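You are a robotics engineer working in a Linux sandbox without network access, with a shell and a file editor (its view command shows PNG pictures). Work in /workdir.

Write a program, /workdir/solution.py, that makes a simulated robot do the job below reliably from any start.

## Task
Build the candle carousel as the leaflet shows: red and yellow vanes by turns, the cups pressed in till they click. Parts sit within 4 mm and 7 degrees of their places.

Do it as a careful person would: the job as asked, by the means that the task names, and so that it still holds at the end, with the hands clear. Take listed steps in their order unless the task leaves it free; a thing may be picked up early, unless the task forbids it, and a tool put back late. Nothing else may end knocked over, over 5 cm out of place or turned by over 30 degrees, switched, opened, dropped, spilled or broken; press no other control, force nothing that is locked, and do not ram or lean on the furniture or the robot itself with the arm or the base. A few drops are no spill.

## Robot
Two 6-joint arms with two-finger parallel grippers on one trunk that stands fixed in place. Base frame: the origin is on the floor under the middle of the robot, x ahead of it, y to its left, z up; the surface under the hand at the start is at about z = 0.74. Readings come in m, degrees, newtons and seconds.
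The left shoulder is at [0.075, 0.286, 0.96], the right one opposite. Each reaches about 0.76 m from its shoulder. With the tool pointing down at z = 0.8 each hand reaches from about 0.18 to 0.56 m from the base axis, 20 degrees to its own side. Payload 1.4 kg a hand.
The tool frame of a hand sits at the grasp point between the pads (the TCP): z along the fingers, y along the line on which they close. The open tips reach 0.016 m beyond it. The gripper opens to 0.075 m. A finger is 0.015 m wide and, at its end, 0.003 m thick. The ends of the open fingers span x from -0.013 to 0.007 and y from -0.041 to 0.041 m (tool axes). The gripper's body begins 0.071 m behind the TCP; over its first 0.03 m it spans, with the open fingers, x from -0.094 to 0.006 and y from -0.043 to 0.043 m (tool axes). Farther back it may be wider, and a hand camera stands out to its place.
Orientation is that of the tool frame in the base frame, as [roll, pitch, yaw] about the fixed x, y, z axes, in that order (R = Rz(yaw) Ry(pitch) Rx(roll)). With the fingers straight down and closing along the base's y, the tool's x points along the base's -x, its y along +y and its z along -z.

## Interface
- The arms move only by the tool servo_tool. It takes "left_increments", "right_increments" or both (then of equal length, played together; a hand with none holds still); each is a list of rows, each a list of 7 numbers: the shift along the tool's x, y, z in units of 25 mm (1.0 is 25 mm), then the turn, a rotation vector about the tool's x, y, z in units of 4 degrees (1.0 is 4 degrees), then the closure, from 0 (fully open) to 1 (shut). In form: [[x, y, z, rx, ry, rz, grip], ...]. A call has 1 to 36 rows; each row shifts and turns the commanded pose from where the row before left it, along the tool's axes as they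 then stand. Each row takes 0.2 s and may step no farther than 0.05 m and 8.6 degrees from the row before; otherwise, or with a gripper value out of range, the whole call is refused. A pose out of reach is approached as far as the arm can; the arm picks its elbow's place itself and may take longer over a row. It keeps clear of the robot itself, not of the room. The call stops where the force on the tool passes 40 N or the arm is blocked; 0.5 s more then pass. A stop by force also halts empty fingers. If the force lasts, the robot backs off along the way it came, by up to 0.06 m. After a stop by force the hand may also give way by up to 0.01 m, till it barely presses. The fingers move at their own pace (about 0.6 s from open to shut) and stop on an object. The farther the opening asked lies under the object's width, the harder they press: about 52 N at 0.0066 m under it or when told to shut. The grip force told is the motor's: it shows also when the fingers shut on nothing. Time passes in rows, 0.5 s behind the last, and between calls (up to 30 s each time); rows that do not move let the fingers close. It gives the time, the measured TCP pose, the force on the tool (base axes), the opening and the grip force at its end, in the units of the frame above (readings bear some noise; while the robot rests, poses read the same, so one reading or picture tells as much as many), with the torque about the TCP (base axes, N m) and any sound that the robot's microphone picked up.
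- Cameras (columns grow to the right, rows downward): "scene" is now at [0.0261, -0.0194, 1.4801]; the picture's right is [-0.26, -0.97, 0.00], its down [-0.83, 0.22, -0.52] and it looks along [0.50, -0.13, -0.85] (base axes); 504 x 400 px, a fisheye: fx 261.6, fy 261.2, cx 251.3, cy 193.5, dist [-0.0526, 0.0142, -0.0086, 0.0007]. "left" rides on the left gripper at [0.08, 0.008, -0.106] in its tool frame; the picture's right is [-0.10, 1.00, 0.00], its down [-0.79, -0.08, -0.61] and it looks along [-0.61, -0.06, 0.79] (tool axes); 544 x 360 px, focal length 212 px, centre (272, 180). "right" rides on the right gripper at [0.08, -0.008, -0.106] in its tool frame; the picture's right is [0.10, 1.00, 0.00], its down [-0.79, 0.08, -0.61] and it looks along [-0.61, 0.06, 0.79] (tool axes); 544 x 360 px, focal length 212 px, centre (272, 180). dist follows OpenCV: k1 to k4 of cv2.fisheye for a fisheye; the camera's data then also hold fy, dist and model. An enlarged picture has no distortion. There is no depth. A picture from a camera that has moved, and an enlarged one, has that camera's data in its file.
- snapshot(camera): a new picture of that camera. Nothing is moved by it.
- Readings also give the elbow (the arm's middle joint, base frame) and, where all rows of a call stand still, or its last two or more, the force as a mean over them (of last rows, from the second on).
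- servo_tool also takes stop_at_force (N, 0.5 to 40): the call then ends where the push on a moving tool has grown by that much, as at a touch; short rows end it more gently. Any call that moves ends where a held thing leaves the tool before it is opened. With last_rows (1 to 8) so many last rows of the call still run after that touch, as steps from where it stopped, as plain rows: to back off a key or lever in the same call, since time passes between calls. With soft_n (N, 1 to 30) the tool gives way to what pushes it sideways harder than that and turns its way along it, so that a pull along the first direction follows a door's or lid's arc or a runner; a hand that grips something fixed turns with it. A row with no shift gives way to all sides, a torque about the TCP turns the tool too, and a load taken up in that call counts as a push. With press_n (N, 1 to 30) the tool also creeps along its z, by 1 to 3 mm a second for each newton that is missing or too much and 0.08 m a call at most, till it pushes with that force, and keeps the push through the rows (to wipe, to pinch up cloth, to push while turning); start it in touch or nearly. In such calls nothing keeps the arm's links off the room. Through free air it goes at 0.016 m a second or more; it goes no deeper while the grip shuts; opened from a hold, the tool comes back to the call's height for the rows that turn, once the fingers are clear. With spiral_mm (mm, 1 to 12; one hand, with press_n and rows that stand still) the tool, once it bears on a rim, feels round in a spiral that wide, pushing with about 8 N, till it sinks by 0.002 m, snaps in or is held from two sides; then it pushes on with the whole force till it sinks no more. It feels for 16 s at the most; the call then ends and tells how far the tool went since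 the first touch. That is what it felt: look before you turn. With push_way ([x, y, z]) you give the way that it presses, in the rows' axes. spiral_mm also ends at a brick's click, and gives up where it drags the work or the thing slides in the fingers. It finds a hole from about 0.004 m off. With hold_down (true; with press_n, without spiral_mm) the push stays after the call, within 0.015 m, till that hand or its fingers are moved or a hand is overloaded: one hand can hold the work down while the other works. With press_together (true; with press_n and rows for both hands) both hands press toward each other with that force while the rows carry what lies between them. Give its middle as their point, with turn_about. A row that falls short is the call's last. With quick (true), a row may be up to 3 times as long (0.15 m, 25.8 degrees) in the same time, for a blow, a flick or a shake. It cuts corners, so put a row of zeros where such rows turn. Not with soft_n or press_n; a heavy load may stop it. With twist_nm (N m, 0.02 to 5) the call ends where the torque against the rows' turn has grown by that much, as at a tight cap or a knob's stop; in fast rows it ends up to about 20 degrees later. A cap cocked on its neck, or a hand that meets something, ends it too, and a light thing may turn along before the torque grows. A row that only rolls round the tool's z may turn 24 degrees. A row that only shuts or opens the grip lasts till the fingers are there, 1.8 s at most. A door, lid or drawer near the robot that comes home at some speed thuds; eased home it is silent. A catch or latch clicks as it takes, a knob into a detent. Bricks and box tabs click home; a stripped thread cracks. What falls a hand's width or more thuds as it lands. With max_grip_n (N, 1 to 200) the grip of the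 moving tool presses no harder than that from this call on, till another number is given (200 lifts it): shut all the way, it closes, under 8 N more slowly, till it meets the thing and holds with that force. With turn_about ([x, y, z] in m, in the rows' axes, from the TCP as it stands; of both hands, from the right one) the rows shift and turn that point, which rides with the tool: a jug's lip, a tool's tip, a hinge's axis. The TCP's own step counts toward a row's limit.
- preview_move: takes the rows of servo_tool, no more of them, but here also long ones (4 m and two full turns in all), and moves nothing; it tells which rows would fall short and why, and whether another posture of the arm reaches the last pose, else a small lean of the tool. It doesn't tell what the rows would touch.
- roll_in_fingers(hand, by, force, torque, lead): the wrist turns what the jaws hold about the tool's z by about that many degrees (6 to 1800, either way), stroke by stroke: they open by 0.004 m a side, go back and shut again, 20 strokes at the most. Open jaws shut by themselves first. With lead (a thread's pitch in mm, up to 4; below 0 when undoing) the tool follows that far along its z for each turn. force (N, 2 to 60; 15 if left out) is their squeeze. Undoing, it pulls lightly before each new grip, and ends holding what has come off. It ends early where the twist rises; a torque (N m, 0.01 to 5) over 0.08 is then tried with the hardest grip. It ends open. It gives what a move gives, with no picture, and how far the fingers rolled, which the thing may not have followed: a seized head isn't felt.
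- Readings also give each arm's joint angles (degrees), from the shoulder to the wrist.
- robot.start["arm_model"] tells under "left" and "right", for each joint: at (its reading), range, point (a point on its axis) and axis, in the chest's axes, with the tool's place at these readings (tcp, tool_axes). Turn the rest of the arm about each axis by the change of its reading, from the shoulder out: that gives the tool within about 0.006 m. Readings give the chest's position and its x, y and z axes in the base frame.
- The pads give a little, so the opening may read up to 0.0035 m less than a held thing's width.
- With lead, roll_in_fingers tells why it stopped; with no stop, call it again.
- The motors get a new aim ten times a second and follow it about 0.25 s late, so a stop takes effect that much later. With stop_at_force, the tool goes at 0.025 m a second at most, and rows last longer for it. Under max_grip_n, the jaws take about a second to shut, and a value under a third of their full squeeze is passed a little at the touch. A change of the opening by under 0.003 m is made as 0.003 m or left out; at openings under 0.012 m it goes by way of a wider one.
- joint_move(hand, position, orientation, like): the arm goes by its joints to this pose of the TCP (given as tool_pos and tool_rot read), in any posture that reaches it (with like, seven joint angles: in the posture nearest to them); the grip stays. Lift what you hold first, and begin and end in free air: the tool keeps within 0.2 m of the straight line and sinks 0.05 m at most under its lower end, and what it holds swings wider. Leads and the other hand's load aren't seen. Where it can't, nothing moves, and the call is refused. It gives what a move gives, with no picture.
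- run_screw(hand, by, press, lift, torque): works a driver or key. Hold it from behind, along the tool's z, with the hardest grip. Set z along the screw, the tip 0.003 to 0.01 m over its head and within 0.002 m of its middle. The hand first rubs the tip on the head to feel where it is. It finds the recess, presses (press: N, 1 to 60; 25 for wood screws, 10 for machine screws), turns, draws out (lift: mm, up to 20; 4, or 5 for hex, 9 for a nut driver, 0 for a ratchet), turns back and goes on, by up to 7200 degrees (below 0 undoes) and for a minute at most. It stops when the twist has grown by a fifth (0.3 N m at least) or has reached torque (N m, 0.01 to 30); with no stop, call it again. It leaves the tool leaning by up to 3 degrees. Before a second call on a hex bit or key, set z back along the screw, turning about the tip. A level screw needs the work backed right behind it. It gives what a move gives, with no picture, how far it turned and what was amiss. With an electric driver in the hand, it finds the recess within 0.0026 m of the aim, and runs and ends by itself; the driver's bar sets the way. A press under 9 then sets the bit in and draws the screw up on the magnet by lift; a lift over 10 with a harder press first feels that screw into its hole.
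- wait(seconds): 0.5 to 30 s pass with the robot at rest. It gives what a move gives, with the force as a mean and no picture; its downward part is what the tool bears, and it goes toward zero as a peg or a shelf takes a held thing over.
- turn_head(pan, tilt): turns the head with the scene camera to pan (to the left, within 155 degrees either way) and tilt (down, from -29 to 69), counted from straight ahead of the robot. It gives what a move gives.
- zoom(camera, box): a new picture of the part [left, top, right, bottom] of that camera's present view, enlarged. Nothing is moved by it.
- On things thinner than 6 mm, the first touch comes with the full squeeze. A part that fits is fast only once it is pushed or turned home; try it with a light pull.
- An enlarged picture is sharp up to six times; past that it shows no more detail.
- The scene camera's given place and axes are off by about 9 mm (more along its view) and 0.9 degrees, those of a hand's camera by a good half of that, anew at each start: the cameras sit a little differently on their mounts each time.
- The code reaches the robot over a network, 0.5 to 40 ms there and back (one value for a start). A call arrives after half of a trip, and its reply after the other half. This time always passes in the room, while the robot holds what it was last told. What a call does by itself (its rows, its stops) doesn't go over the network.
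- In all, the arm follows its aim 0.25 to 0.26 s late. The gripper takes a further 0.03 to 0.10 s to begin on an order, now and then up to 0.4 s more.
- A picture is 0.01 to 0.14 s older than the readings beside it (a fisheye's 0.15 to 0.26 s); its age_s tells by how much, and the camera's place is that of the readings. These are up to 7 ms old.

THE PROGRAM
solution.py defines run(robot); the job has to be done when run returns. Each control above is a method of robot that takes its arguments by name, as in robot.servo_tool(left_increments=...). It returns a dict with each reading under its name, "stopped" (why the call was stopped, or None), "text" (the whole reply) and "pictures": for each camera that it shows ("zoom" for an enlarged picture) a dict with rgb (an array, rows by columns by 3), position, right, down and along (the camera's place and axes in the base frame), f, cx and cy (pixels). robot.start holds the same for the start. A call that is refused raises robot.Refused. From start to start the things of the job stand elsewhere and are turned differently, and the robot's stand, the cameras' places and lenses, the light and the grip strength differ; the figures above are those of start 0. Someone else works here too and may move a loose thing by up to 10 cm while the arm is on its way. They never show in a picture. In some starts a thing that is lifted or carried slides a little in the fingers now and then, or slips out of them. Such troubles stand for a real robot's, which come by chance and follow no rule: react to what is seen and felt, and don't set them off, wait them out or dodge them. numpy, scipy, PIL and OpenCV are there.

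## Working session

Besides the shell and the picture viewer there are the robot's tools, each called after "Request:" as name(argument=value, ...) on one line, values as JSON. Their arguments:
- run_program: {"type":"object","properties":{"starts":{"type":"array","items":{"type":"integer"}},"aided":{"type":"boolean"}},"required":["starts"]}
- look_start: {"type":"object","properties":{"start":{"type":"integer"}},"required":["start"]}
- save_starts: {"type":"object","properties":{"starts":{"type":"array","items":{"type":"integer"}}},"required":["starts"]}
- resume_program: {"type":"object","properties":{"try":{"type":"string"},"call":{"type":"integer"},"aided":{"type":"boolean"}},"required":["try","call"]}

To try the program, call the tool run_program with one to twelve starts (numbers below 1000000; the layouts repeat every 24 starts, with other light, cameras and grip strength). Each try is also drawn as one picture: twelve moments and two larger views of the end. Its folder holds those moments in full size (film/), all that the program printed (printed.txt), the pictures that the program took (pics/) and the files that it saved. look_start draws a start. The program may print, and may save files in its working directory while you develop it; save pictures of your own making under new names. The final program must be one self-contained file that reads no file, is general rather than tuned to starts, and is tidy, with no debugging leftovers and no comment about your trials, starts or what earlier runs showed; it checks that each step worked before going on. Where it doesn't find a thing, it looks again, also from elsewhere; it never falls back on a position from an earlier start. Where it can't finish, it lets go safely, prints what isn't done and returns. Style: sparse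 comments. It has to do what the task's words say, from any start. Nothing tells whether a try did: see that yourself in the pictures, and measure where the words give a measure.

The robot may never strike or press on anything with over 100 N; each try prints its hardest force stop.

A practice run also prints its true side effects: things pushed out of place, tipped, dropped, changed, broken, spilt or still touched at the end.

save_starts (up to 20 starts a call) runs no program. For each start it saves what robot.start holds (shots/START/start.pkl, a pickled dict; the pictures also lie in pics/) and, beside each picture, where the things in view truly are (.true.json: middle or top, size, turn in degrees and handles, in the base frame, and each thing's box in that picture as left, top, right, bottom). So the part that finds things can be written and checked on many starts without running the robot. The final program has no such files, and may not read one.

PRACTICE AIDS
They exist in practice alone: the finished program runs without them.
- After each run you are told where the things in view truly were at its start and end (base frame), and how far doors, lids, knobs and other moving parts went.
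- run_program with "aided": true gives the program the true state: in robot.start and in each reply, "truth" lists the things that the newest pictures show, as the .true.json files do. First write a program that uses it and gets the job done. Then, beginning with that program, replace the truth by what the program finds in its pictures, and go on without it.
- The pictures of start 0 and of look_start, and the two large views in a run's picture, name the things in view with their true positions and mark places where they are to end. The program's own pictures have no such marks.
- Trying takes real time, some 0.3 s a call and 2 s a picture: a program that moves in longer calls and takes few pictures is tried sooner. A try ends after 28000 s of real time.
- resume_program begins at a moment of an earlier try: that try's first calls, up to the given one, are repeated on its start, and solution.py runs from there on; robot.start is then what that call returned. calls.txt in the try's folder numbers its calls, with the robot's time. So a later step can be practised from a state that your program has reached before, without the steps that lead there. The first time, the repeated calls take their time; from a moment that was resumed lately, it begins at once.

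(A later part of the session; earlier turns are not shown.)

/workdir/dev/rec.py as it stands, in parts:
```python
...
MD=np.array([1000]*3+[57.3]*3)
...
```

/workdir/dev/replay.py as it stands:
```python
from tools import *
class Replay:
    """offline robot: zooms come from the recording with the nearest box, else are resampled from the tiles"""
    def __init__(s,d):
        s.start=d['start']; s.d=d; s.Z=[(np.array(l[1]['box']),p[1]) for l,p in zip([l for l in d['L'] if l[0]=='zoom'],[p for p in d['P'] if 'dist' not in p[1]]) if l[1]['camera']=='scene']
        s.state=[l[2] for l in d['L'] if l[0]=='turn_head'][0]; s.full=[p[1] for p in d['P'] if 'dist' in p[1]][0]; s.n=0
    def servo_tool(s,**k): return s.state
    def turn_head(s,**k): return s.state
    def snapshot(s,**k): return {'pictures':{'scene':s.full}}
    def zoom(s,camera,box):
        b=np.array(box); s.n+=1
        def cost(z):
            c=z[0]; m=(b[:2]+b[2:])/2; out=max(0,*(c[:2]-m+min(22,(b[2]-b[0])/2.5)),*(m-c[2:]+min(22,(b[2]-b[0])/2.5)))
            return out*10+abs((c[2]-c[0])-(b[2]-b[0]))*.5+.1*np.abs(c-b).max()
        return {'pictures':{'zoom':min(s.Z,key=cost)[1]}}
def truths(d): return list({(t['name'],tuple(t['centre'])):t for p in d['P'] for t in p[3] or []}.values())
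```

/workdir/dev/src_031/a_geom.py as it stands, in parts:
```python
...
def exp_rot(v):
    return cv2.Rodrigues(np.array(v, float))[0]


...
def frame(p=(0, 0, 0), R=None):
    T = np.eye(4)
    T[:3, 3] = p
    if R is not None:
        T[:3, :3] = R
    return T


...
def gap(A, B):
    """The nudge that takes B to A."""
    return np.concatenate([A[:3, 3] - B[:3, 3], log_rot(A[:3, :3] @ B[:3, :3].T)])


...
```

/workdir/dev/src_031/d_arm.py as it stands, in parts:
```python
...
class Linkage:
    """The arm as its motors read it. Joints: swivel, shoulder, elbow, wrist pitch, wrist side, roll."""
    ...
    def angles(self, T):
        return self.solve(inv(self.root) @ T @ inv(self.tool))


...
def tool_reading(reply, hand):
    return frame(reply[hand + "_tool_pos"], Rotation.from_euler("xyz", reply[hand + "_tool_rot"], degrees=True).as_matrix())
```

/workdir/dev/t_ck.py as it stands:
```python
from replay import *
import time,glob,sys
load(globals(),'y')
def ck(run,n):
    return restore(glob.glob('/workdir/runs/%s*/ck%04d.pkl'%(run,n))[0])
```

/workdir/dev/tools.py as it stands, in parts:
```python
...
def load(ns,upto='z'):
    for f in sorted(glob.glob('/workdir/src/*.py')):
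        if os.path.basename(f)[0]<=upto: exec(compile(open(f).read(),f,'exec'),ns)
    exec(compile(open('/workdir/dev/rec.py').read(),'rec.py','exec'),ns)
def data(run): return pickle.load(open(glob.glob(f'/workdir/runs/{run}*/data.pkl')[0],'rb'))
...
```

View /tmp/m.png

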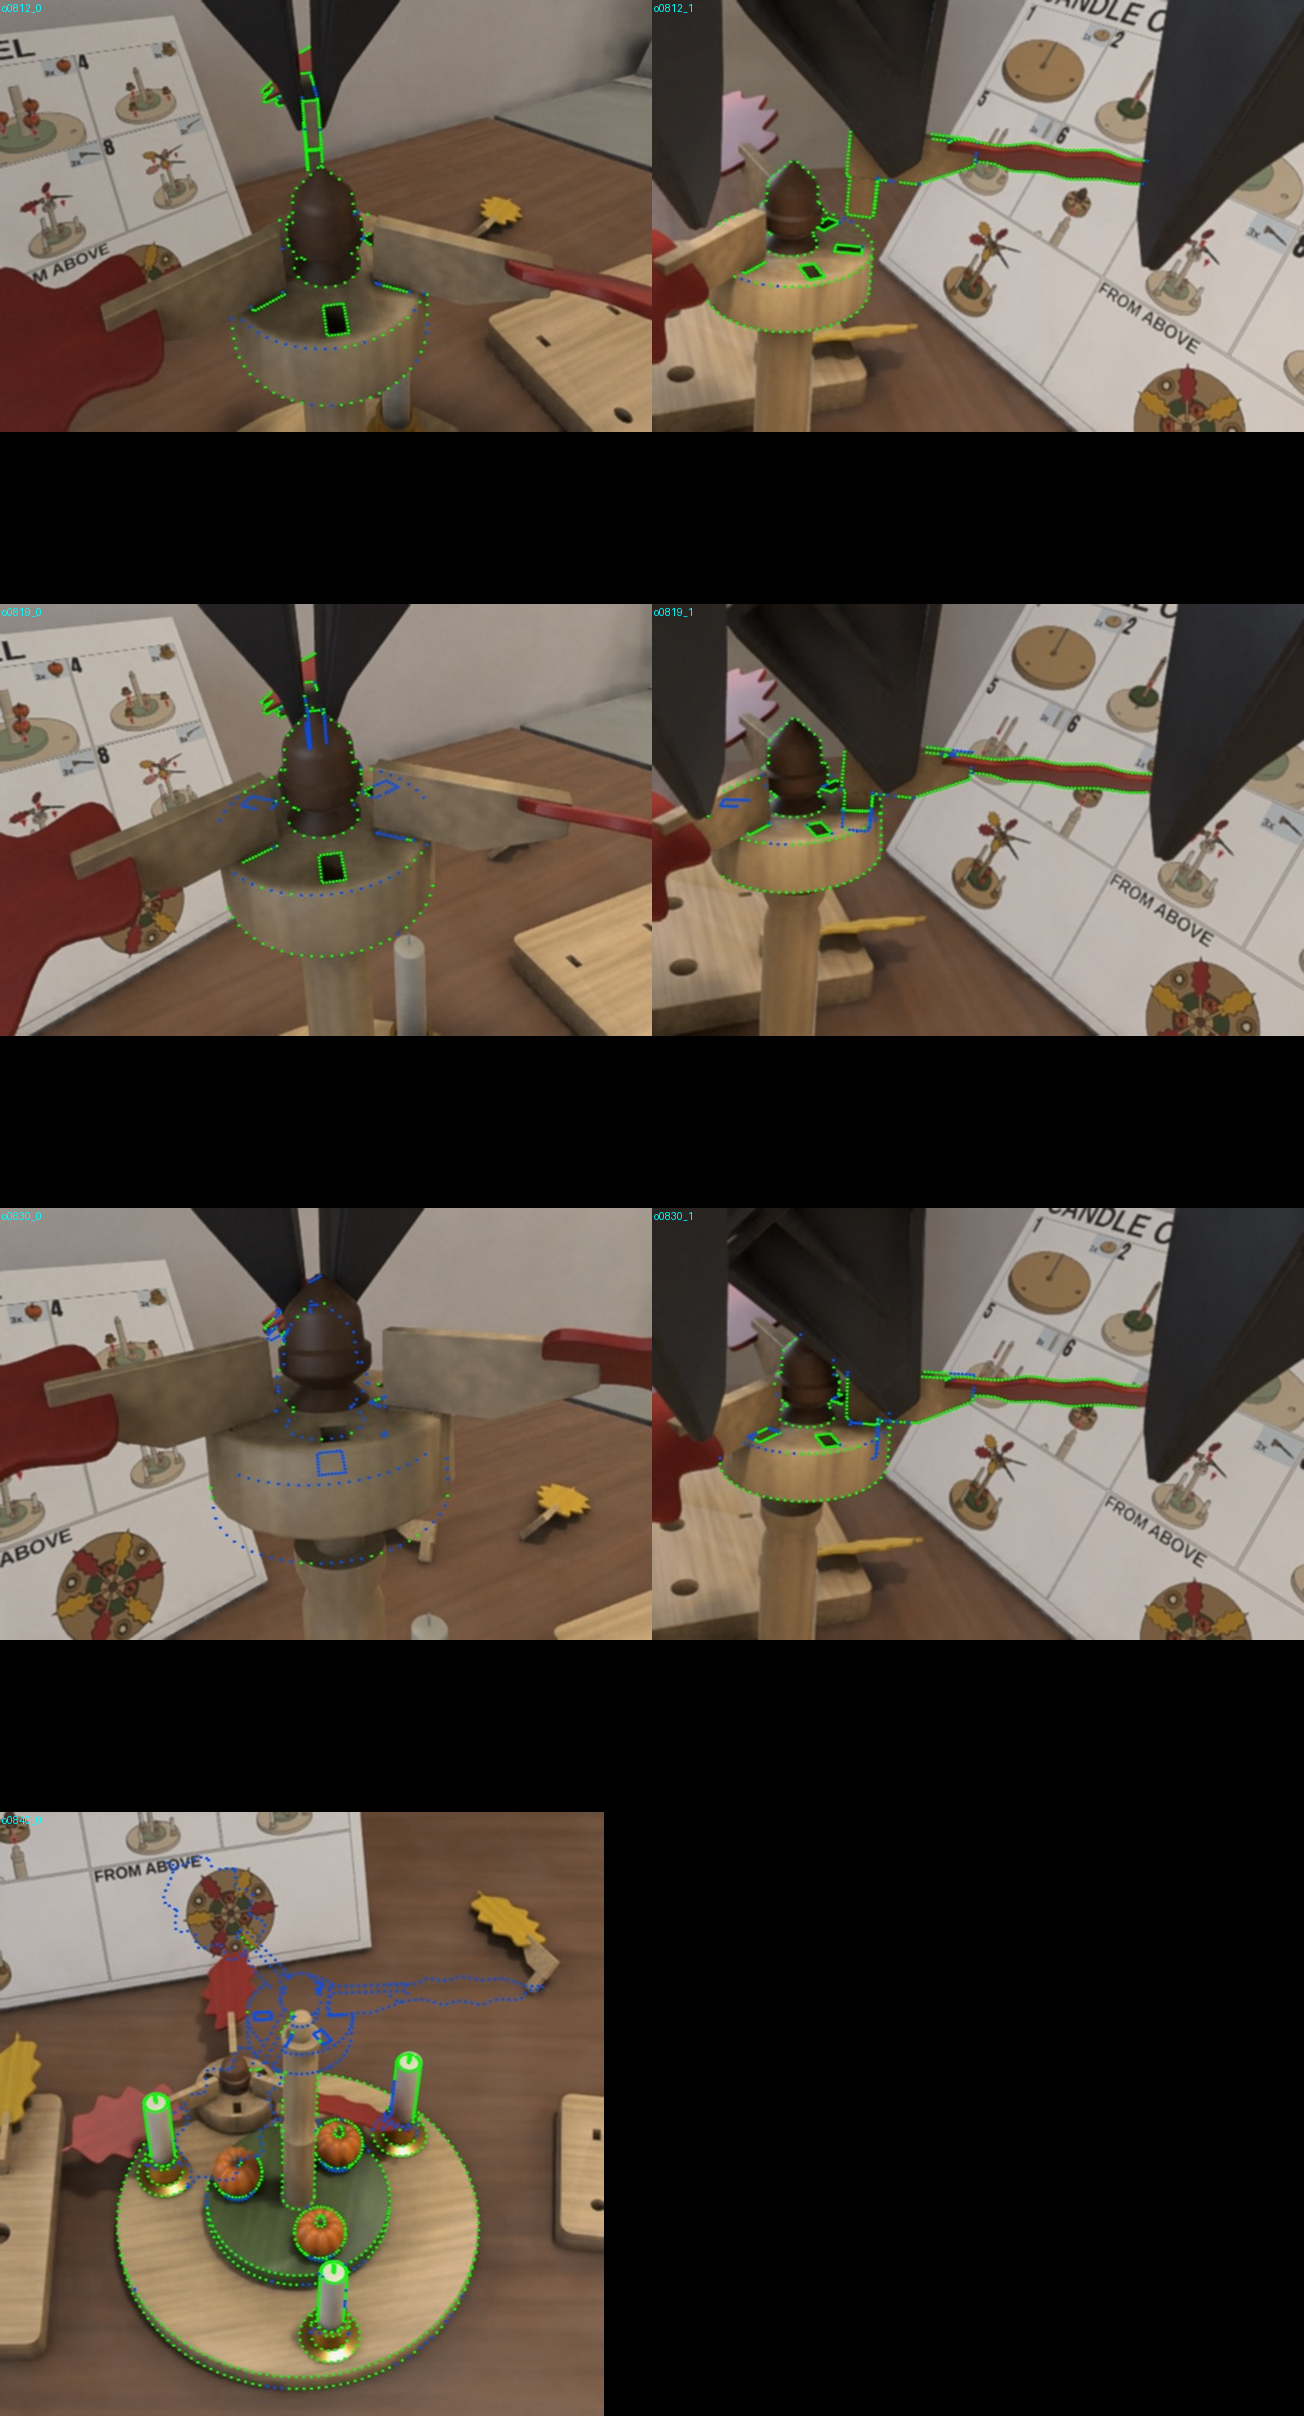

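```bash
cd /workdir/dev && cat > t_calls.py <<'EOF'
from t_ck import *
import pickle
np.set_printoptions(precision=1,suppress=True,linewidth=200)
run,a0,a1,hand=sys.argv[1],int(sys.argv[2]),int(sys.argv[3]),sys.argv[4]
D=glob.glob('/workdir/runs/%s*'%run)[0]
d=pickle.load(open(D+'/data.pkl','rb')); L={l[4]:l for l in d['L']}
st=d['start']; m=Linkage(st['arm_model'][hand],frame(st['chest position'],np.array(st['chest axes']).T))
for n in range(a0,a1+1):
    name,kw,s,text,_,_=L[n]
    if name in('zoom','snapshot'): continue
    T0=tool_reading(L[n-1][2],hand); T=T0.copy(); rows=kw.get(hand+'_increments',[]); ps=[]
    for r in rows:
        T=T@frame(np.array(r[:3])*.025,exp_rot(np.radians(np.array(r[3:6])*4))); ps.append(T[2,3]-T0[2,3])
    R=tool_reading(s,hand)
    print(n,name[:5],len(rows),'cmd',gap(T,T0)*MD,'did',gap(R,T0)*MD,'pos',R[:3,3]*1000,'F',s[hand+'_contact_force'],'q',m.angles(R), 'zs' if len(sys.argv)>5 else '',np.array(ps)*1000 if len(sys.argv)>5 else '')
EOF
python3 t_calls.py 031_start30 803 834 left
```

```text
803 servo 14 cmd [  -9.9 -293.1  193.1   -3.1    1.5  -25.0] did [  -9.4 -290.7  205.7   -3.4    0.1  -24.9] pos [ 518.4  -21.6 1018.6] F [-1.3, 1.8, -0.6] q [-37.2  41.0 -43.1 -38.8  10.0  10.8]  
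804 servo 5 cmd [ 0.3  0.5  0.2 -0.8 -1.0  0.2] did [ -0.7   0.1 -11.3   0.3   0.4   0.1] pos [ 517.7  -21.5 1007.3] F [-1.7, 1.7, -1.0] q [-37.3  40.6 -39.9 -40.9  10.1  10.9]  
805 servo 4 cmd [ 1.2 -0.4 -6.9  0.9  1.2  0.1] did [ 1.0 -0.8  4.5  0.0  0.1 -0.1] pos [ 518.7  -22.3 1011.8] F [-1.1, -0.1, -0.5] q [-37.2  41.6 -42.7 -39.0  10.0  10.8]  
806 servo 3 cmd [ 0.3  0.2  2.2 -0.3 -0.4 -0.1] did [0.4 0.5 0.4 0.0 0.0 0.1] pos [ 519.1  -21.8 1012.2] F [-0.8, 0.8, -0.8] q [-37.2  41.6 -42.9 -38.9  10.0  10.9]  
807 servo 3 cmd [ 0.1 -0.1 -0.9 -0.1 -0.1  0.0] did [0.0 0.0 0.0 0.0 0.0 0.0] pos [ 519.1  -21.8 1012.2] F [-0.4, -0.6, 0.3] q [-37.2  41.6 -42.9 -38.9  10.0  10.9]  
808 servo 3 cmd [ 0.2 -0.2 -2.4  0.0  0.1 -0.0] did [ 0.4 -0.3 -0.9  0.0  0.0  0.0] pos [ 519.5  -22.1 1011.3] F [0.0, -0.7, 0.6] q [-37.2  41.7 -42.9 -39.0  10.0  10.9]  
809 servo 0 cmd [0.0 0.0 0.0 0.0 0.0 0.0] did [ 0.0  0.0 -0.3  0.0  0.0  0.0] pos [ 519.5  -22.1 1011.0] F [0.7, 0.6, 0.3] q [-37.2  41.7 -42.8 -39.1  10.0  10.9]  
810 wait 0 cmd [0.0 0.0 0.0 0.0 0.0 0.0] did [ 0.0  0.0 -0.1  0.0  0.0  0.0] pos [ 519.5  -22.1 1010.9] F [0.6, -0.4, 0.1] q [-37.2  41.7 -42.7 -39.1  10.0  10.9]  
813 servo 4 cmd [-5.0  0.9 -6.2  0.1 -1.6  0.9] did [ -3.7   0.2 -18.9   0.6  -0.6   0.6] pos [515.8 -21.9 992.0] F [2.7, -2.2, 0.9] q [-37.8  39.3 -34.1 -45.3  11.5  11.2]  
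814 servo 5 cmd [ 0.7  1.4  3.6  0.0 -0.1  0.0] did [-0.9  1.2  1.7  0.0  0.1 -0.1] pos [514.9 -20.7 993.7] F [0.3, 0.2, -0.1] q [-37.7  39.0 -34.1 -45.0  11.4  11.1]  
815 servo 4 cmd [ 1.3 -0.2  7.4 -0.4 -0.7  0.2] did [ 0.7 -0.1  5.4 -0.3 -0.4  0.3] pos [515.6 -20.8 999.1] F [-0.6, 0.2, -1.0] q [-37.7  38.8 -34.8 -44.6  11.5  11.3]  
816 servo 4 cmd [ 1.3 -0.7 -9.4  0.7  1.2 -0.1] did [ 0.6  0.1  1.7 -0.0 -0.1 -0.0] pos [ 516.2  -20.7 1000.8] F [-2.3, 2.4, -1.8] q [-37.7  38.9 -35.4 -44.3  11.5  11.3]  
817 servo 4 cmd [-0.1  0.0  0.6 -0.1 -0.1 -0.0] did [0.1 0.0 0.7 0.0 0.0 0.0] pos [ 516.3  -20.7 1001.5] F [-1.8, 1.7, -1.2] q [-37.7  39.0 -35.6 -44.1  11.5  11.3]  
820 servo 5 cmd [-3.5  3.8 17.1 -2.9 -5.2 -0.2] did [-3.8  2.7  7.7 -2.3 -4.1 -0.2] pos [ 512.5  -18.0 1009.2] F [1.4, -1.9, 0.1] q [-37.9  32.5 -24.3 -53.7  12.0  10.8]  
821 servo 4 cmd [ 0.5 -1.5 -7.1  0.5  1.1  0.2] did [ 0.7 -0.9  2.8 -0.2 -0.0 -0.1] pos [ 513.2  -18.9 1012.0] F [-0.2, 0.9, -0.4] q [-37.9  32.7 -25.2 -53.1  11.9  10.8]  
822 servo 4 cmd [ 0.0  1.1  1.0 -0.7 -0.7 -0.2] did [ 2.6  0.6 -3.4 -0.2 -0.3  0.2] pos [ 515.8  -18.3 1008.6] F [2.5, -1.7, 0.5] q [-37.7  32.7 -24.2 -54.5  11.9  10.8]  
823 servo 3 cmd [-0.4 -0.0 -0.8 -0.4 -0.5  0.0] did [ 0.0 -0.4 -2.8 -0.1 -0.2  0.0] pos [ 515.8  -18.7 1005.8] F [2.8, -2.6, 1.5] q [-37.7  32.5 -23.1 -55.6  11.9  10.8]  
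824 servo 5 cmd [ 0.3 -0.4 -9.2 -0.1 -0.2  0.1] did [ 0.8 -2.0 -3.0 -0.8 -1.0 -0.2] pos [ 516.6  -20.7 1002.8] F [1.0, -1.3, 1.7] q [-37.8  31.7 -20.5 -58.7  11.9  10.8]  
825 servo 2 cmd [ -5.2   3.8 -18.3   2.1   3.0  -0.3] did [-2.3  0.9 -1.5  0.3  0.3 -0.3] pos [ 514.3  -19.8 1001.3] F [-0.9, 1.9, 0.7] q [-37.9  31.5 -20.0 -58.6  11.8  10.6]  
826 servo 2 cmd [ -8.3   5.4 -21.6   2.5   3.5  -0.2] did [-0.1  0.7 -0.8  0.1  0.2  0.1] pos [ 514.2  -19.1 1000.5] F [0.4, -0.8, 4.4] q [-37.8  31.5 -20.0 -58.4  11.8  10.7]  
827 servo 3 cmd [-10.8   7.0 -28.2   3.3   4.7  -0.3] did [ 1.0 -0.7 -3.5  0.1  0.2 -0.0] pos [515.2 -19.8 997.0] F [2.8, -1.4, 7.0] q [-37.8  32.0 -20.1 -58.6  11.7  10.7]  
828 servo 3 cmd [ 17.8 -10.9  70.4  -7.9 -11.1   0.5] did [ 1.7 -1.2  3.9 -0.3 -0.8  0.0] pos [ 516.9  -21.0 1000.9] F [1.3, -0.9, -0.3] q [-37.8  31.8 -20.1 -59.3  11.9  10.5]  
831 servo 1 cmd [0.0 0.0 0.0 0.0 0.0 0.0] did [ 0.6  1.0 -0.2  0.0  0.1  0.2] pos [ 517.5  -20.0 1000.7] F [0.7, -1.0, 0.7] q [-37.7  31.8 -20.2 -59.1  12.0  10.6]  
832 servo 6 cmd [-13.8   5.2  17.9  -0.2  -0.7   0.3] did [-10.9   4.1  13.9  -0.1  -0.3  -0.2] pos [ 506.6  -15.9 1014.6] F [2.5, -1.7, 0.6] q [-38.2  28.9 -18.7 -57.9  12.2  10.7]  
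833 servo 5 cmd [-13.5   5.6  10.5  -0.0  -0.0   0.0] did [-13.1   5.0  11.6  -0.1  -0.2  -0.2] pos [ 493.5  -10.9 1026.2] F [1.0, -2.3, 1.1] q [-38.7  25.5 -16.2 -57.2  12.5  10.8]  
834 servo 5 cmd [-12.7   5.8  11.9  -0.1  -0.1  -0.0] did [-13.4   6.4  11.3   0.1  -0.4   0.2] pos [ 480.1   -4.5 1037.5] F [0.6, 0.4, 0.6] q [-39.3  22.0 -13.7 -56.4  13.3  11.2]  
```

```bash
cd /workdir/dev && python3 t_calls.py 031_start67 1070 1081 right;  python3 t_calls.py 031_start67 1090 1097 right; python3 t_calls.py 031_start67 1106 1111 right z
```

```text
1070 servo 19 cmd [ 559.7  173.4 -269.8   46.0  -64.3  -11.6] did [ 564.3  168.3 -254.9   45.1  -64.8  -11.6] pos [ 755.7 -376.8  841.4] F [-2.5, 0.7, 2.2] q [ -11.7   69.7  -20.3 -122.8    7.7  -94.0]  
1072 servo 8 cmd [  7.6 -25.2 -27.1  -0.2   0.6  -2.5] did [  8.0 -20.3 -24.4   0.1  -0.3  -1.7] pos [ 763.7 -397.1  817.0] F [-2.4, 0.9, 1.0] q [ -13.1   76.0  -27.1 -122.6    7.5  -94.2]  
1073 servo 4 cmd [-3.9  4.6 -9.4  0.1  1.4  0.7] did [-1.3  0.4 -6.3 -0.0  0.7  0.1] pos [ 762.4 -396.7  810.7] F [1.5, -0.7, -0.1] q [ -13.1   76.4  -27.1 -122.3    7.5  -94.0]  
1074 servo 4 cmd [ 1.6 -0.5 11.8 -0.2 -1.6 -0.1] did [-1.9  0.8 -3.6  0.1  0.3 -0.1] pos [ 760.5 -395.9  807.1] F [0.1, 0.5, 0.8] q [ -13.1   76.4  -26.5 -122.7    7.4  -94.1]  
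1075 servo 5 cmd [ 13.8   1.5 -14.7   0.3   1.1  -0.2] did [14.1  0.6 -4.9 -0.1 -0.5  0.2] pos [ 774.6 -395.3  802.2] F [-0.2, 0.6, 0.6] q [ -12.8   80.9  -34.7 -119.5    7.4  -94.2]  
1076 servo 4 cmd [13.6 -1.0 -6.1  0.1  0.1 -0.0] did [14.0 -2.9 -5.7  0.2  0.5 -0.3] pos [ 788.6 -398.2  796.5] F [-4.9, 2.0, 0.5] q [ -12.6   86.2  -45.4 -113.6    6.9  -94.3]  
1077 servo 5 cmd [15.3 -1.7 -4.5  0.2  0.5 -0.4] did [24.9 -4.2 32.2 -0.9 -4.8 -0.3] pos [ 813.5 -402.4  828.7] F [-2.3, 0.5, 3.4] q [ -12.4   95.7  -68.6 -104.9    6.5  -94.6]  
1078 servo 8 cmd [ 0.1 -0.5  8.7 -0.4 -0.2  1.0] did [-2.5  0.2 10.0  0.2 -2.2  0.5] pos [ 811.0 -402.2  838.7] F [-14.9, 3.0, 8.5] q [ -12.6   91.9  -60.7 -111.1    7.3  -95.2]  
1079 servo 2 cmd [ 1.1 -3.9 42.7 -0.5 -7.3 -0.6] did [ -5.9   1.0 -28.4   0.9   3.2  -0.0] pos [ 805.1 -401.2  810.3] F [3.6, -0.9, -1.1] q [ -12.7   93.2  -59.7 -110.1    7.3  -95.4]  
1080 servo 1 cmd [ -7.2   1.8 -28.0   0.9   3.2   0.0] did [ -2.5   0.3 -10.2   0.2   1.1   0.0] pos [ 802.6 -400.9  800.1] F [1.0, 0.3, -0.8] q [ -12.7   93.6  -59.3 -109.9    7.4  -95.3]  
1081 servo 5 cmd [-2.5  0.6  7.7  0.1  0.5  0.1] did [-4.3  0.8 -1.8  0.4  1.8  0.0] pos [ 798.3 -400.1  798.3] F [3.6, -0.3, -2.8] q [ -12.7   90.8  -54.6 -109.8    7.4  -95.3]  
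1090 servo 19 cmd [ 564.1  171.1 -268.4   46.9  -64.4   -9.7] did [ 557.5  168.0 -270.6   46.4  -64.0  -10.6] pos [ 748.2 -375.8  833.1] F [-1.5, -0.1, 0.5] q [ -11.7   69.2  -17.3 -124.9    7.6  -93.9]  
1092 servo 7 cmd [ 12.0 -22.4 -24.6   0.1   0.8  -1.8] did [ 15.6 -19.1 -23.4  -0.0  -0.1  -1.2] pos [ 763.8 -394.9  809.7] F [-2.4, 0.6, 0.1] q [ -13.0   76.9  -27.9 -122.1    7.6  -93.9]  
1093 servo 5 cmd [15.3  4.2 -5.1 -0.3 -0.3  0.3] did [13.7  1.3 -6.2 -0.2 -0.5  0.1] pos [ 777.5 -393.6  803.5] F [-1.3, 0.5, 0.9] q [ -12.6   81.6  -36.1 -119.1    7.4  -93.9]  
1094 servo 4 cmd [12.6 -0.3 -6.6  0.4  0.9  0.1] did [13.3 -1.8 -7.1  0.2  1.1  0.1] pos [ 790.8 -395.4  796.4] F [-5.2, -0.1, 2.1] q [ -12.5   87.0  -47.4 -112.2    7.4  -93.9]  
1095 servo 5 cmd [13.8 -1.8 -5.4 -0.2  0.3 -0.1] did [23.7 -6.0 53.6 -0.5 -8.9 -0.1] pos [ 814.5 -401.4  850.0] F [-30.8, 3.5, 17.8] q [ -12.6   93.3  -64.7 -110.1    7.8  -95.3]  
1096 servo 3 cmd [-0.2 -6.6 63.1 -0.7 -9.4  0.1] did [-3.2  0.3  7.8 -0.7 -3.1  0.5] pos [ 811.3 -401.1  857.8] F [2.1, -0.8, -2.6] q [ -12.8   91.2  -59.1 -116.7    8.4  -95.2]  
1097 joint 0 cmd [0.0 0.0 0.0 0.0 0.0 0.0] did [ -4.0   1.2 -28.3   0.7   3.2  -0.0] pos [ 807.3 -399.9  829.5] F [3.7, -1.5, -1.4] q [ -12.7   92.8  -59.0 -115.2    8.3  -95.2]  
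1107 servo 7 cmd [ 17.3 -25.2 -14.5  -0.3  -0.4  -2.4] did [ 18.8 -20.4 -11.4  -0.2  -1.2  -1.8] pos [ 761.7 -394.0  809.7] F [-3.3, 0.6, 1.6] q [ -12.9   76.1  -26.7 -122.1    7.3  -94.0] zs [ -0.6  -4.0  -6.1  -8.2 -10.3 -12.4 -14.5]
1108 servo 5 cmd [14.3  5.7 -4.5 -0.2 -0.1  0.5] did [14.9  0.6 -3.8 -0.2 -0.6  0.1] pos [ 776.6 -393.4  805.9] F [-3.2, 0.7, 0.8] q [ -12.5   80.7  -35.2 -118.8    7.1  -94.0] zs [ 2.3 -0.5 -1.8 -3.1 -4.5]
1109 servo 4 cmd [13.1 -0.6 -7.0 -0.0 -0.1 -0.1] did [12.7 -1.9 -6.6  0.0  0.0  0.0] pos [ 789.3 -395.3  799.3] F [-4.4, 0.2, 1.3] q [ -12.4   86.0  -45.1 -114.2    7.0  -94.1] zs [-1.9 -3.6 -5.3 -7.0]
1110 servo 4 cmd [14.4 -1.6 -5.4  0.0 -0.0 -0.0] did [20.5 -3.8 28.3 -1.0 -4.6 -0.1] pos [ 809.8 -399.1  827.6] F [-2.6, 0.7, 1.7] q [ -12.3   92.2  -60.7 -109.4    6.8  -94.1] zs [-1.0 -2.5 -3.9 -5.4]
1111 servo 8 cmd [ -8.8   4.0 -47.3   1.7   6.8   0.9] did [ 2.3 -1.5 30.1  0.2 -7.1  0.3] pos [ 812.1 -400.6  857.7] F [0.3, -0.2, -1.0] q [ -12.6   91.5  -59.4 -117.3    7.6  -95.7] zs [  3.0  -3.3  -8.2 -13.1 -18.0 -22.9 -30.9 -47.3]
```

```bash
cd /workdir; ls; ls dev; wc -l src/*.py; cat dev/build.py; cat dev/ed.py
```

```text
dev
pics
runs
shots
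solution.py
src
start0
a_.py
basic.py
build.py
calib.py
campose.pkl
close.py
e1.py
e2.py
e_tmp.py
ed.py
fake.py
fit_base.py
fit_boards.py
fit_close.py
fit_finger.py
fit_finger2.py
fit_k.py
fit_kin.py
fit_lathes.py
fit_vane.py
fit_vane0.py
fit_vane2.py
hdr.py
kin.py
lg.sh
mont.py
picrobot.py
plot.py
rec.py
replay.py
show.py
skip.txt
src_023
src_026
src_028
src_031
stats.py
t1.py
t_bad.py
t_block.py
t_calls.py
t_ck.py
t_col.py
t_dbg.py
t_fake.py
t_far.py
t_farv.py
t_find.py
t_fs.py
t_hub.py
t_lag.py
t_lag2.py
t_lag3.py
t_lift.py
t_list.py
t_look.py
t_map.py
t_obs.py
t_obs2.py
t_plan.py
t_reach.py
t_rest.py
t_review.py
t_route.py
t_seq.py
t_slew.py
t_slew2.py
t_stat.py
t_take.py
t_takes.py
t_tint.py
t_why.py
tools.py
vane_par.pkl
view_balls.py
view_hand.py
world.py
x_cal.py
x_close.py
x_drag.py
x_draw.py
x_main.py
x_one.py
x_prev.py
x_slew.py
x_step.py
x_survey.py
   304 src/a_geom.py
   128 src/b_parts.py
   224 src/c_fit.py
   131 src/d_arm.py
   162 src/e_world.py
   290 src/f_motion.py
   118 src/g_cell.py
   397 src/h_find.py
   236 src/i_look.py
   461 src/j_grips.py
   319 src/k_moves.py
   148 src/l_job.py
  2918 total
import sys,glob
s=''.join(open(f).read() for f in sorted(glob.glob('/workdir/src/*.py')))
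for f in sys.argv[1:]: s+='\n\n'+open(f).read()
open('/workdir/solution.py','w').write(s); compile(s,'solution.py','exec'); print(s.count('\n'),'lines')
def sub(f,a,b,n=1):
    import glob
    f=glob.glob('/workdir/src/%s_*.py'%f)[0] if len(f)==1 else f
    s=open(f).read(); assert a in s,(f,a); open(f,'w').write(s.replace(a,b) if n==0 else s.replace(a,b,n))
def block(f,start,end,new):
    """replace from `start` up to (not including) `end`; end=None: to the file's end"""
    import glob
    f=glob.glob('/workdir/src/%s_*.py'%f)[0] if len(f)==1 else f
    s=open(f).read(); i=s.index(start); j=len(s) if end is None else s.index(end,i+1); open(f,'w').write(s[:i]+new+s[j:])
```

```bash
cd /workdir; cat src/k_moves.py | head -420
```

```text
# ---------------------------------------------------------------- taking, handing over, fitting

@contextlib.contextmanager
def attempt(*stances):
    """Remembers stances at which there was trouble, so that others are tried next."""
    try:
        yield
    except Trouble:
        for stance in stances:
            stance.arm.failures.append(stance.tool)
        raise


def go(cell, arm, T):
    """Takes the hand to the pose, with the other one out of the way."""
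    cell.park(cell.other(arm))
    arm.travel(arm.model.joints_for(T))


def come_to(arm, tool):
    """From BACK before the pose, puts the open fingers round the part."""
    arm.reach(tool @ shift(z=-0.042), (2, 1.5, 4), tool[:3, :3], 3)
    arm.glide(tool, 0.016)
    arm.reach(tool, (1.2, 1.2, 1.5), tool[:3, :3], 4)
    note("at grasp", gap(tool, arm.pose()) * MD)  #D


def close_on(stance, thing):
    arm = stance.arm
    arm.set_opening(0, max_grip_n=45 if thing.name == "cup" else 25)
    arm.width = stance.width
    note("closed", thing.name, arm.opening / MM, stance.width / MM, arm.squeeze)  #D
    if not arm.holding():
        raise Trouble(f"the fingers missed the {thing.name}")
    arm.load, arm.hold = thing, stance.hold
    thing.state, thing.parent, thing.socket, thing.holder = "held", None, None, None


def let_go(arm, opening):
    arm.load = None
    arm.set_opening(opening)
    arm.glide(arm.pose() @ shift(z=-BACK), 0.02)


def has_moved(thing, planned):
    moved = gap(thing.pose @ frame(thing.shape.centre), planned @ frame(thing.shape.centre))
    return np.linalg.norm(moved[:3]) > 0.012 or np.linalg.norm(moved[3:]) > np.radians(8)


def draw_out(arm):
    """Lifts the load out of its board with a light pull, rocking it so that its peg doesn't bind; tells whether it came."""
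    start, peg = arm.pose(), frame(apply(arm.load.pose, [0, 0, 7 * MM]))
    risen, rock = 0.0, 1.5
    while risen < 0.018:
        if rock > 7:
            return False
        rocks = [turn((np.cos(a), np.sin(a), 0.6 * np.cos(2 * a)), rock) for a in np.radians(np.arange(0, 720, 40))] + [np.eye(4)]
        poses = [shift(z=risen + z) @ peg @ R @ inv(peg) @ start for z, R in zip(np.linspace(0.002, 0.009, len(rocks)), rocks)]
        q = arm.model.joints_for(np.array([arm.pose()] + poses))
        q = q[np.isfinite(q).all(1)] + arm.q - q[0]
        if arm.follow([q[i:i + 2] for i in range(len(q) - 1)], np.zeros(3)):
            return False
        gain = arm.pose()[2, 3] - start[2, 3] - risen
        risen, rock = risen + gain, rock + (gain < 0.004)
        note("drawn", risen / MM, rock, arm.force)  #D
    arm.glide(shift(z=0.03) @ start, 0.012)
    arm.cell.call("wait", seconds=0.5)
    note("bears", arm.force)  #D
    return arm.force[2] > -3.0


def take(cell, stance):
    arm, thing = stance.arm, stance.target
    arm.asked, planned = stance.opening, thing.pose
    go(cell, arm, stance.tool @ shift(z=-BACK))
    look_closer(cell, arm, thing)
    if thing.kind.family != "vane":
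        thing.pose = frame(thing.pose[:3, 3], swing(planned[:3, 2], thing.pose[:3, 2]) @ planned[:3, :3])
    for socket in free_sockets(cell, thing.kind):
        if thing.name != "cup" and (np.abs(socket.misfit(thing)) < (5, 3.5, 10)).all():
            return socket.receive(thing)
    if has_moved(thing, planned):
        return
    come_to(arm, thing.pose @ inv(planned) @ stance.tool)
    tool, sag, board = arm.pose(), arm.sag.copy(), thing.holder
    close_on(stance, thing)
    if not board:
        arm.glide(shift(z=0.03) @ arm.pose(), 0.012)
    elif not draw_out(arm):
        arm.sag = sag
        for height in (0.008, 0.0):
            arm.follow([arm.leg(shift(z=height) @ tool, np.zeros(3))], np.zeros(3))
        cell.forget(thing)
        let_go(arm, stance.opening)
        raise Trouble(f"the {thing.name} sticks in its board")
    look_at_load(cell, arm)


def hand_over(cell, giving, taking):
    giver, taker, thing = giving.arm, taking.arm, giving.arm.load
    go(cell, giver, giving.tool)
    taker.asked = taking.opening
    taker.travel(taker.model.joints_for(thing.pose @ inv(taking.hold) @ shift(z=-BACK)))
    if observe(cell, [taker, giver], {thing: spread(2.5, 3)}, whole_of(thing))[0] < 0.35:
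        raise Trouble(f"the {thing.name} isn't where it should be in the fingers")
    come_to(taker, thing.pose @ inv(taking.hold))
    close_on(taking, thing)
    let_go(giver, giving.opening)
    cell.park(giver)
    look_at_load(cell, taker)


def lay_down(cell, stance):
    arm, thing = stance.arm, stance.arm.load

    def over_table(height):
        lowest = apply(stance.tool @ arm.hold, thing.shape.skin(0.004))[:, 2].min()
        return shift(z=max(TABLE_Z - lowest, 0) + height) @ stance.tool

    go(cell, arm, over_table(0.03))
    look_at_load(cell, arm)
    arm.glide(over_table(0.004), 0.015)
    arm.step(over_table(-0.001), force=np.zeros(3))
    thing.state, thing.look = "loose", None
    let_go(arm, stance.opening)
    cell.forget(thing)
    review(cell)


def push_round(arm, tool, stroke, play):
    come_to(arm, tool)
    way = np.linspace(0, stroke.degrees + play, int(abs(stroke.degrees + play) / 6) + 2)
    stops = [arm.pose()] + [stroke.arc(tool, a) for a in way[1:]]
    why = arm.follow([arm.leg(b, TIP, a) for a, b in zip(stops, stops[1:])])
    stroke.thing.pose = stroke.turn(stroke.degrees) @ stroke.thing.pose
    arm.cell.settle([stroke.thing])
    if why or arm.push() > 8:
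        raise Trouble(f"the {stroke.thing.name} doesn't turn")
    arm.step(stroke.arc(tool, stroke.degrees))
    arm.glide(arm.pose() @ shift(z=-BACK))


def crank(cell, family, degrees):
    """Pushes the carousel round, as far toward that as one stroke goes."""
    for most in (80, 60, 40, 30):
        stance = best_crank(cell, family, np.clip(degrees, -most, most))
        if stance:
            break
    else:
        raise Trouble("the carousel can't be turned")
    note("CRANK", degrees, stance.target[0].degrees, stance.target[1], stance.arm.hand, stance.cost, stance.tool[:3, 3], angle(stance.tool[:3, 2], -UP))  #D
    cell.strokes += 1
    with attempt(stance):
        stance.arm.asked = 0.0
        go(cell, stance.arm, stance.tool @ shift(z=-BACK))
        push_round(stance.arm, stance.tool, *stance.target)
    review(cell)


def slew(cell, stance):
    """Pushes one end of a lying vane round."""
    arm, (stroke, play) = stance.arm, stance.target
    thing, planned = stroke.thing, stroke.thing.pose
    arm.asked = 0.03
    go(cell, arm, stance.tool @ shift(z=-BACK))
    look_closer(cell, arm, thing)
    if has_moved(thing, planned):
        return
    moved = shift(*(thing.middle() - apply(planned, thing.shape.centre))[:2])
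    arm.asked, stroke.axis = 0.0, apply(moved, stroke.axis)
    cell.misses[stroke.way] += 1
    try:
        push_round(arm, moved @ stance.tool, stroke, play)
    finally:
        cell.forget(thing)
    review(cell)
    if any(np.linalg.norm(gap(t.pose, planned)[:3]) < 0.025 and angle(t.pose[:3, 0], planned[:3, 0]) < 25
           for t in cell.named(thing.name, "loose")):
        raise Trouble(f"the {thing.name} doesn't turn")
    cell.misses[stroke.way] -= 1


def fetch(cell, stance):
    """Pinches the edge of a far vane's leaf and draws it nearer over the table."""
    arm, thing = stance.arm, stance.target[0]
    arm.asked = stance.opening
    go(cell, arm, shift(z=0.01) @ stance.tool @ shift(z=-BACK))
    look_closer(cell, arm, thing)
    seen = best_fetch(cell, thing)
    if not seen or seen.arm is not arm or np.linalg.norm(gap(seen.tool, stance.tool) * [1, 1, 1, 0.1, 0.1, 0.1]) > 0.03:
        return
    _, way, pull = seen.target
    level = shift(z=apply(thing.pose, thing.shape.skin(0.004))[:, 2].min() - TABLE_Z)
    cell.forget(thing)
    come_to(arm, level @ way[0])
    for tool in way[1:]:
        arm.glide(level @ tool, 0.012)
        note("swept", gap(level @ tool, arm.pose()) * MD, arm.force, true_of("yellow vane", arm.pose()[:3, 3]))  #D
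    arm.set_opening(0, max_grip_n=25)
    note("pinched", arm.opening / MM)  #D
    caught = arm.opening > 0.0007
    if caught:
        arm.glide(shift(*pull) @ arm.pose())
    arm.set_opening(0.016)
    arm.glide(arm.pose() @ shift(z=-BACK))
    if not caught:
        raise Trouble(f"the fingers missed the {thing.name}")
    review(cell)


def above(arm, socket, height):
    """The tool pose at which the load is so high above its seat."""
    seat, part = socket.pose() @ shift(z=height), arm.load.pose
    if arm.load.kind.family != "vane":
        seat = frame(seat[:3, 3], swing(part[:3, 2], seat[:3, 2]) @ part[:3, :3])
    return seat @ inv(arm.hold)


def sight_socket(cell, arm, lookout, socket, looseness=1.0, height=1.5):
    thing, parent = arm.load, socket.parent
    focus = np.vstack([whole_of(thing), apply(socket.pose(), box_around([0, 0, socket.depth], [0.05, 0.05, 0.02]))])
    scores = observe(cell, [arm, lookout], {parent: standing(parent, height), thing: in_fingers(arm, looseness)}, focus)
    note("misfit", *socket.misfit(thing))  #D
    if min(scores) < 0.3:
        raise Trouble(f"the {(thing if scores[0] > scores[1] else parent).name} doesn't show where it should")


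def line_up(arm, socket, gap_mm, tolerance):
    """Brings the load's foot so far over the socket's rim."""
    seated = arm.model.joints_for(above(arm, socket, 0))
    if arm.model.room(seated) < 1 or arm.clearance(seated, arm.width, mate=False)[0] < -MM:
        raise Trouble(f"the {arm.load.name} can't be fitted as it is held")
    done = arm.reach(above(arm, socket, socket.depth + gap_mm * MM), (tolerance, tolerance, 1.5), point=arm.hold[:3, 3])
    note("over", done, *socket.misfit(arm.load))  #D


def enter(arm, socket):
    """Lowers the load's foot past the rim; if it stays on the rim, rubs it round lightly. Tells whether it went in."""
    foot, rim = arm.hold[:3, 3], socket.depth / MM

    def inside():
        return socket.misfit(arm.load)[1] < rim - 3.5

    for sunk in (2, 5, 7):
        if not inside():
            arm.step(above(arm, socket, (rim - sunk) * MM), foot, np.zeros(3))
            note("enter", *socket.misfit(arm.load), "F", arm.force)  #D
    for radius in (0.9, 1.8):
        if not inside():
            middle = above(arm, socket, (socket.misfit(arm.load)[1] - 0.5) * MM)
            stops = [arm.pose()] + [shift(*xy) @ middle for xy in circle(0, 0, radius * MM, 5)[[0, 2, 4, 1, 3]]] + [middle]
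            arm.follow([arm.leg(b, foot, a) for a, b in zip(stops, stops[1:])], -2 * UP)
            note("rubbed", *socket.misfit(arm.load), "F", arm.force)  #D
    return inside()


def lower(arm, socket):
    for left in np.arange(0, socket.misfit(arm.load)[1] - 1, 20)[::-1]:
        arm.step(above(arm, socket, left * MM), arm.hold[:3, 3], np.zeros(3), 14)
    note("down", *socket.misfit(arm.load), "F", arm.force)  #D


def press_in(cell, arm, socket):
    """Pushes a cup harder and harder till it clicks; each push is eased off again within its call."""
    lower(arm, socket)
    rest, clicks, push = arm.q + arm.sag, cell.clicks, arm.give(-UP)
    for force in (15, 20, 25, 30, 35):
        why = arm.play([rest + newtons * push for newtons in (force, force, force, 7)], 0.016)
        note("bear", force, *socket.misfit(arm.load), "F", arm.force)  #D
        if cell.clicks > clicks or (why and "blocked" not in why):
            break
    arm.play([rest], 0.025)
    arm.ease()
    note("rest", *socket.misfit(arm.load), "F", arm.force)  #D
    if cell.clicks == clicks and socket.misfit(arm.load)[1] < 5:
        raise Trouble("the cup doesn't click")
    return cell.clicks > clicks


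def slide_home(cell, arm, lookout, socket):
    """Lowers the load to its seat and sees that it hasn't slid in the fingers instead; tells whether it is home."""
    for _ in range(3):
        lower(arm, socket)
        rest = arm.q + arm.sag
        for force in (3, 6, 10):
            why = arm.play([rest + arm.give(-force * UP)], 0.012)
            note("bear", force, *socket.misfit(arm.load), "F", arm.force)  #D
            if why or socket.misfit(arm.load)[1] < 1:
                break
        arm.ease()
        sight_socket(cell, arm, lookout, socket, 0.6, 0.15)
        beside, high, _ = socket.misfit(arm.load)
        if not 3.3 < high < socket.depth / MM - 3.5:
            return high < 3.5 and beside < 8
    return False


def fit(cell, stance):
    arm, socket, thing = stance.arm, stance.target, stance.arm.load
    go(cell, arm, shift(z=socket.depth + HOVER) @ stance.tool)
    line_up(arm, socket, 14, 2)
    lookout = post_lookout(cell, arm, socket.rim(), [thing, socket.parent])
    sight_socket(cell, arm, lookout, socket)
    for aside in (0, 0, 1.6, -1.6, 3, -3):
        aimed = Socket(socket.parent, socket.seat @ shift(y=aside * MM), socket.depth)
        line_up(arm, aimed, 6, 1.2)
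        sight_socket(cell, arm, lookout, aimed, 0.5, 0.8)
        line_up(arm, aimed, 2, 0.6)
        if enter(arm, aimed) and (press_in(cell, arm, aimed) if thing.name == "cup" else slide_home(cell, arm, lookout, aimed)):
            break
        arm.ease()
        arm.glide(shift(z=socket.depth + 0.007 - socket.misfit(thing)[1] * MM) @ arm.pose(), 0.012)
    else:
        raise Trouble(f"the {thing.name} doesn't go into its place")
    socket.receive(thing)
    cell.strokes = 0
    let_go(arm, stance.opening)
```

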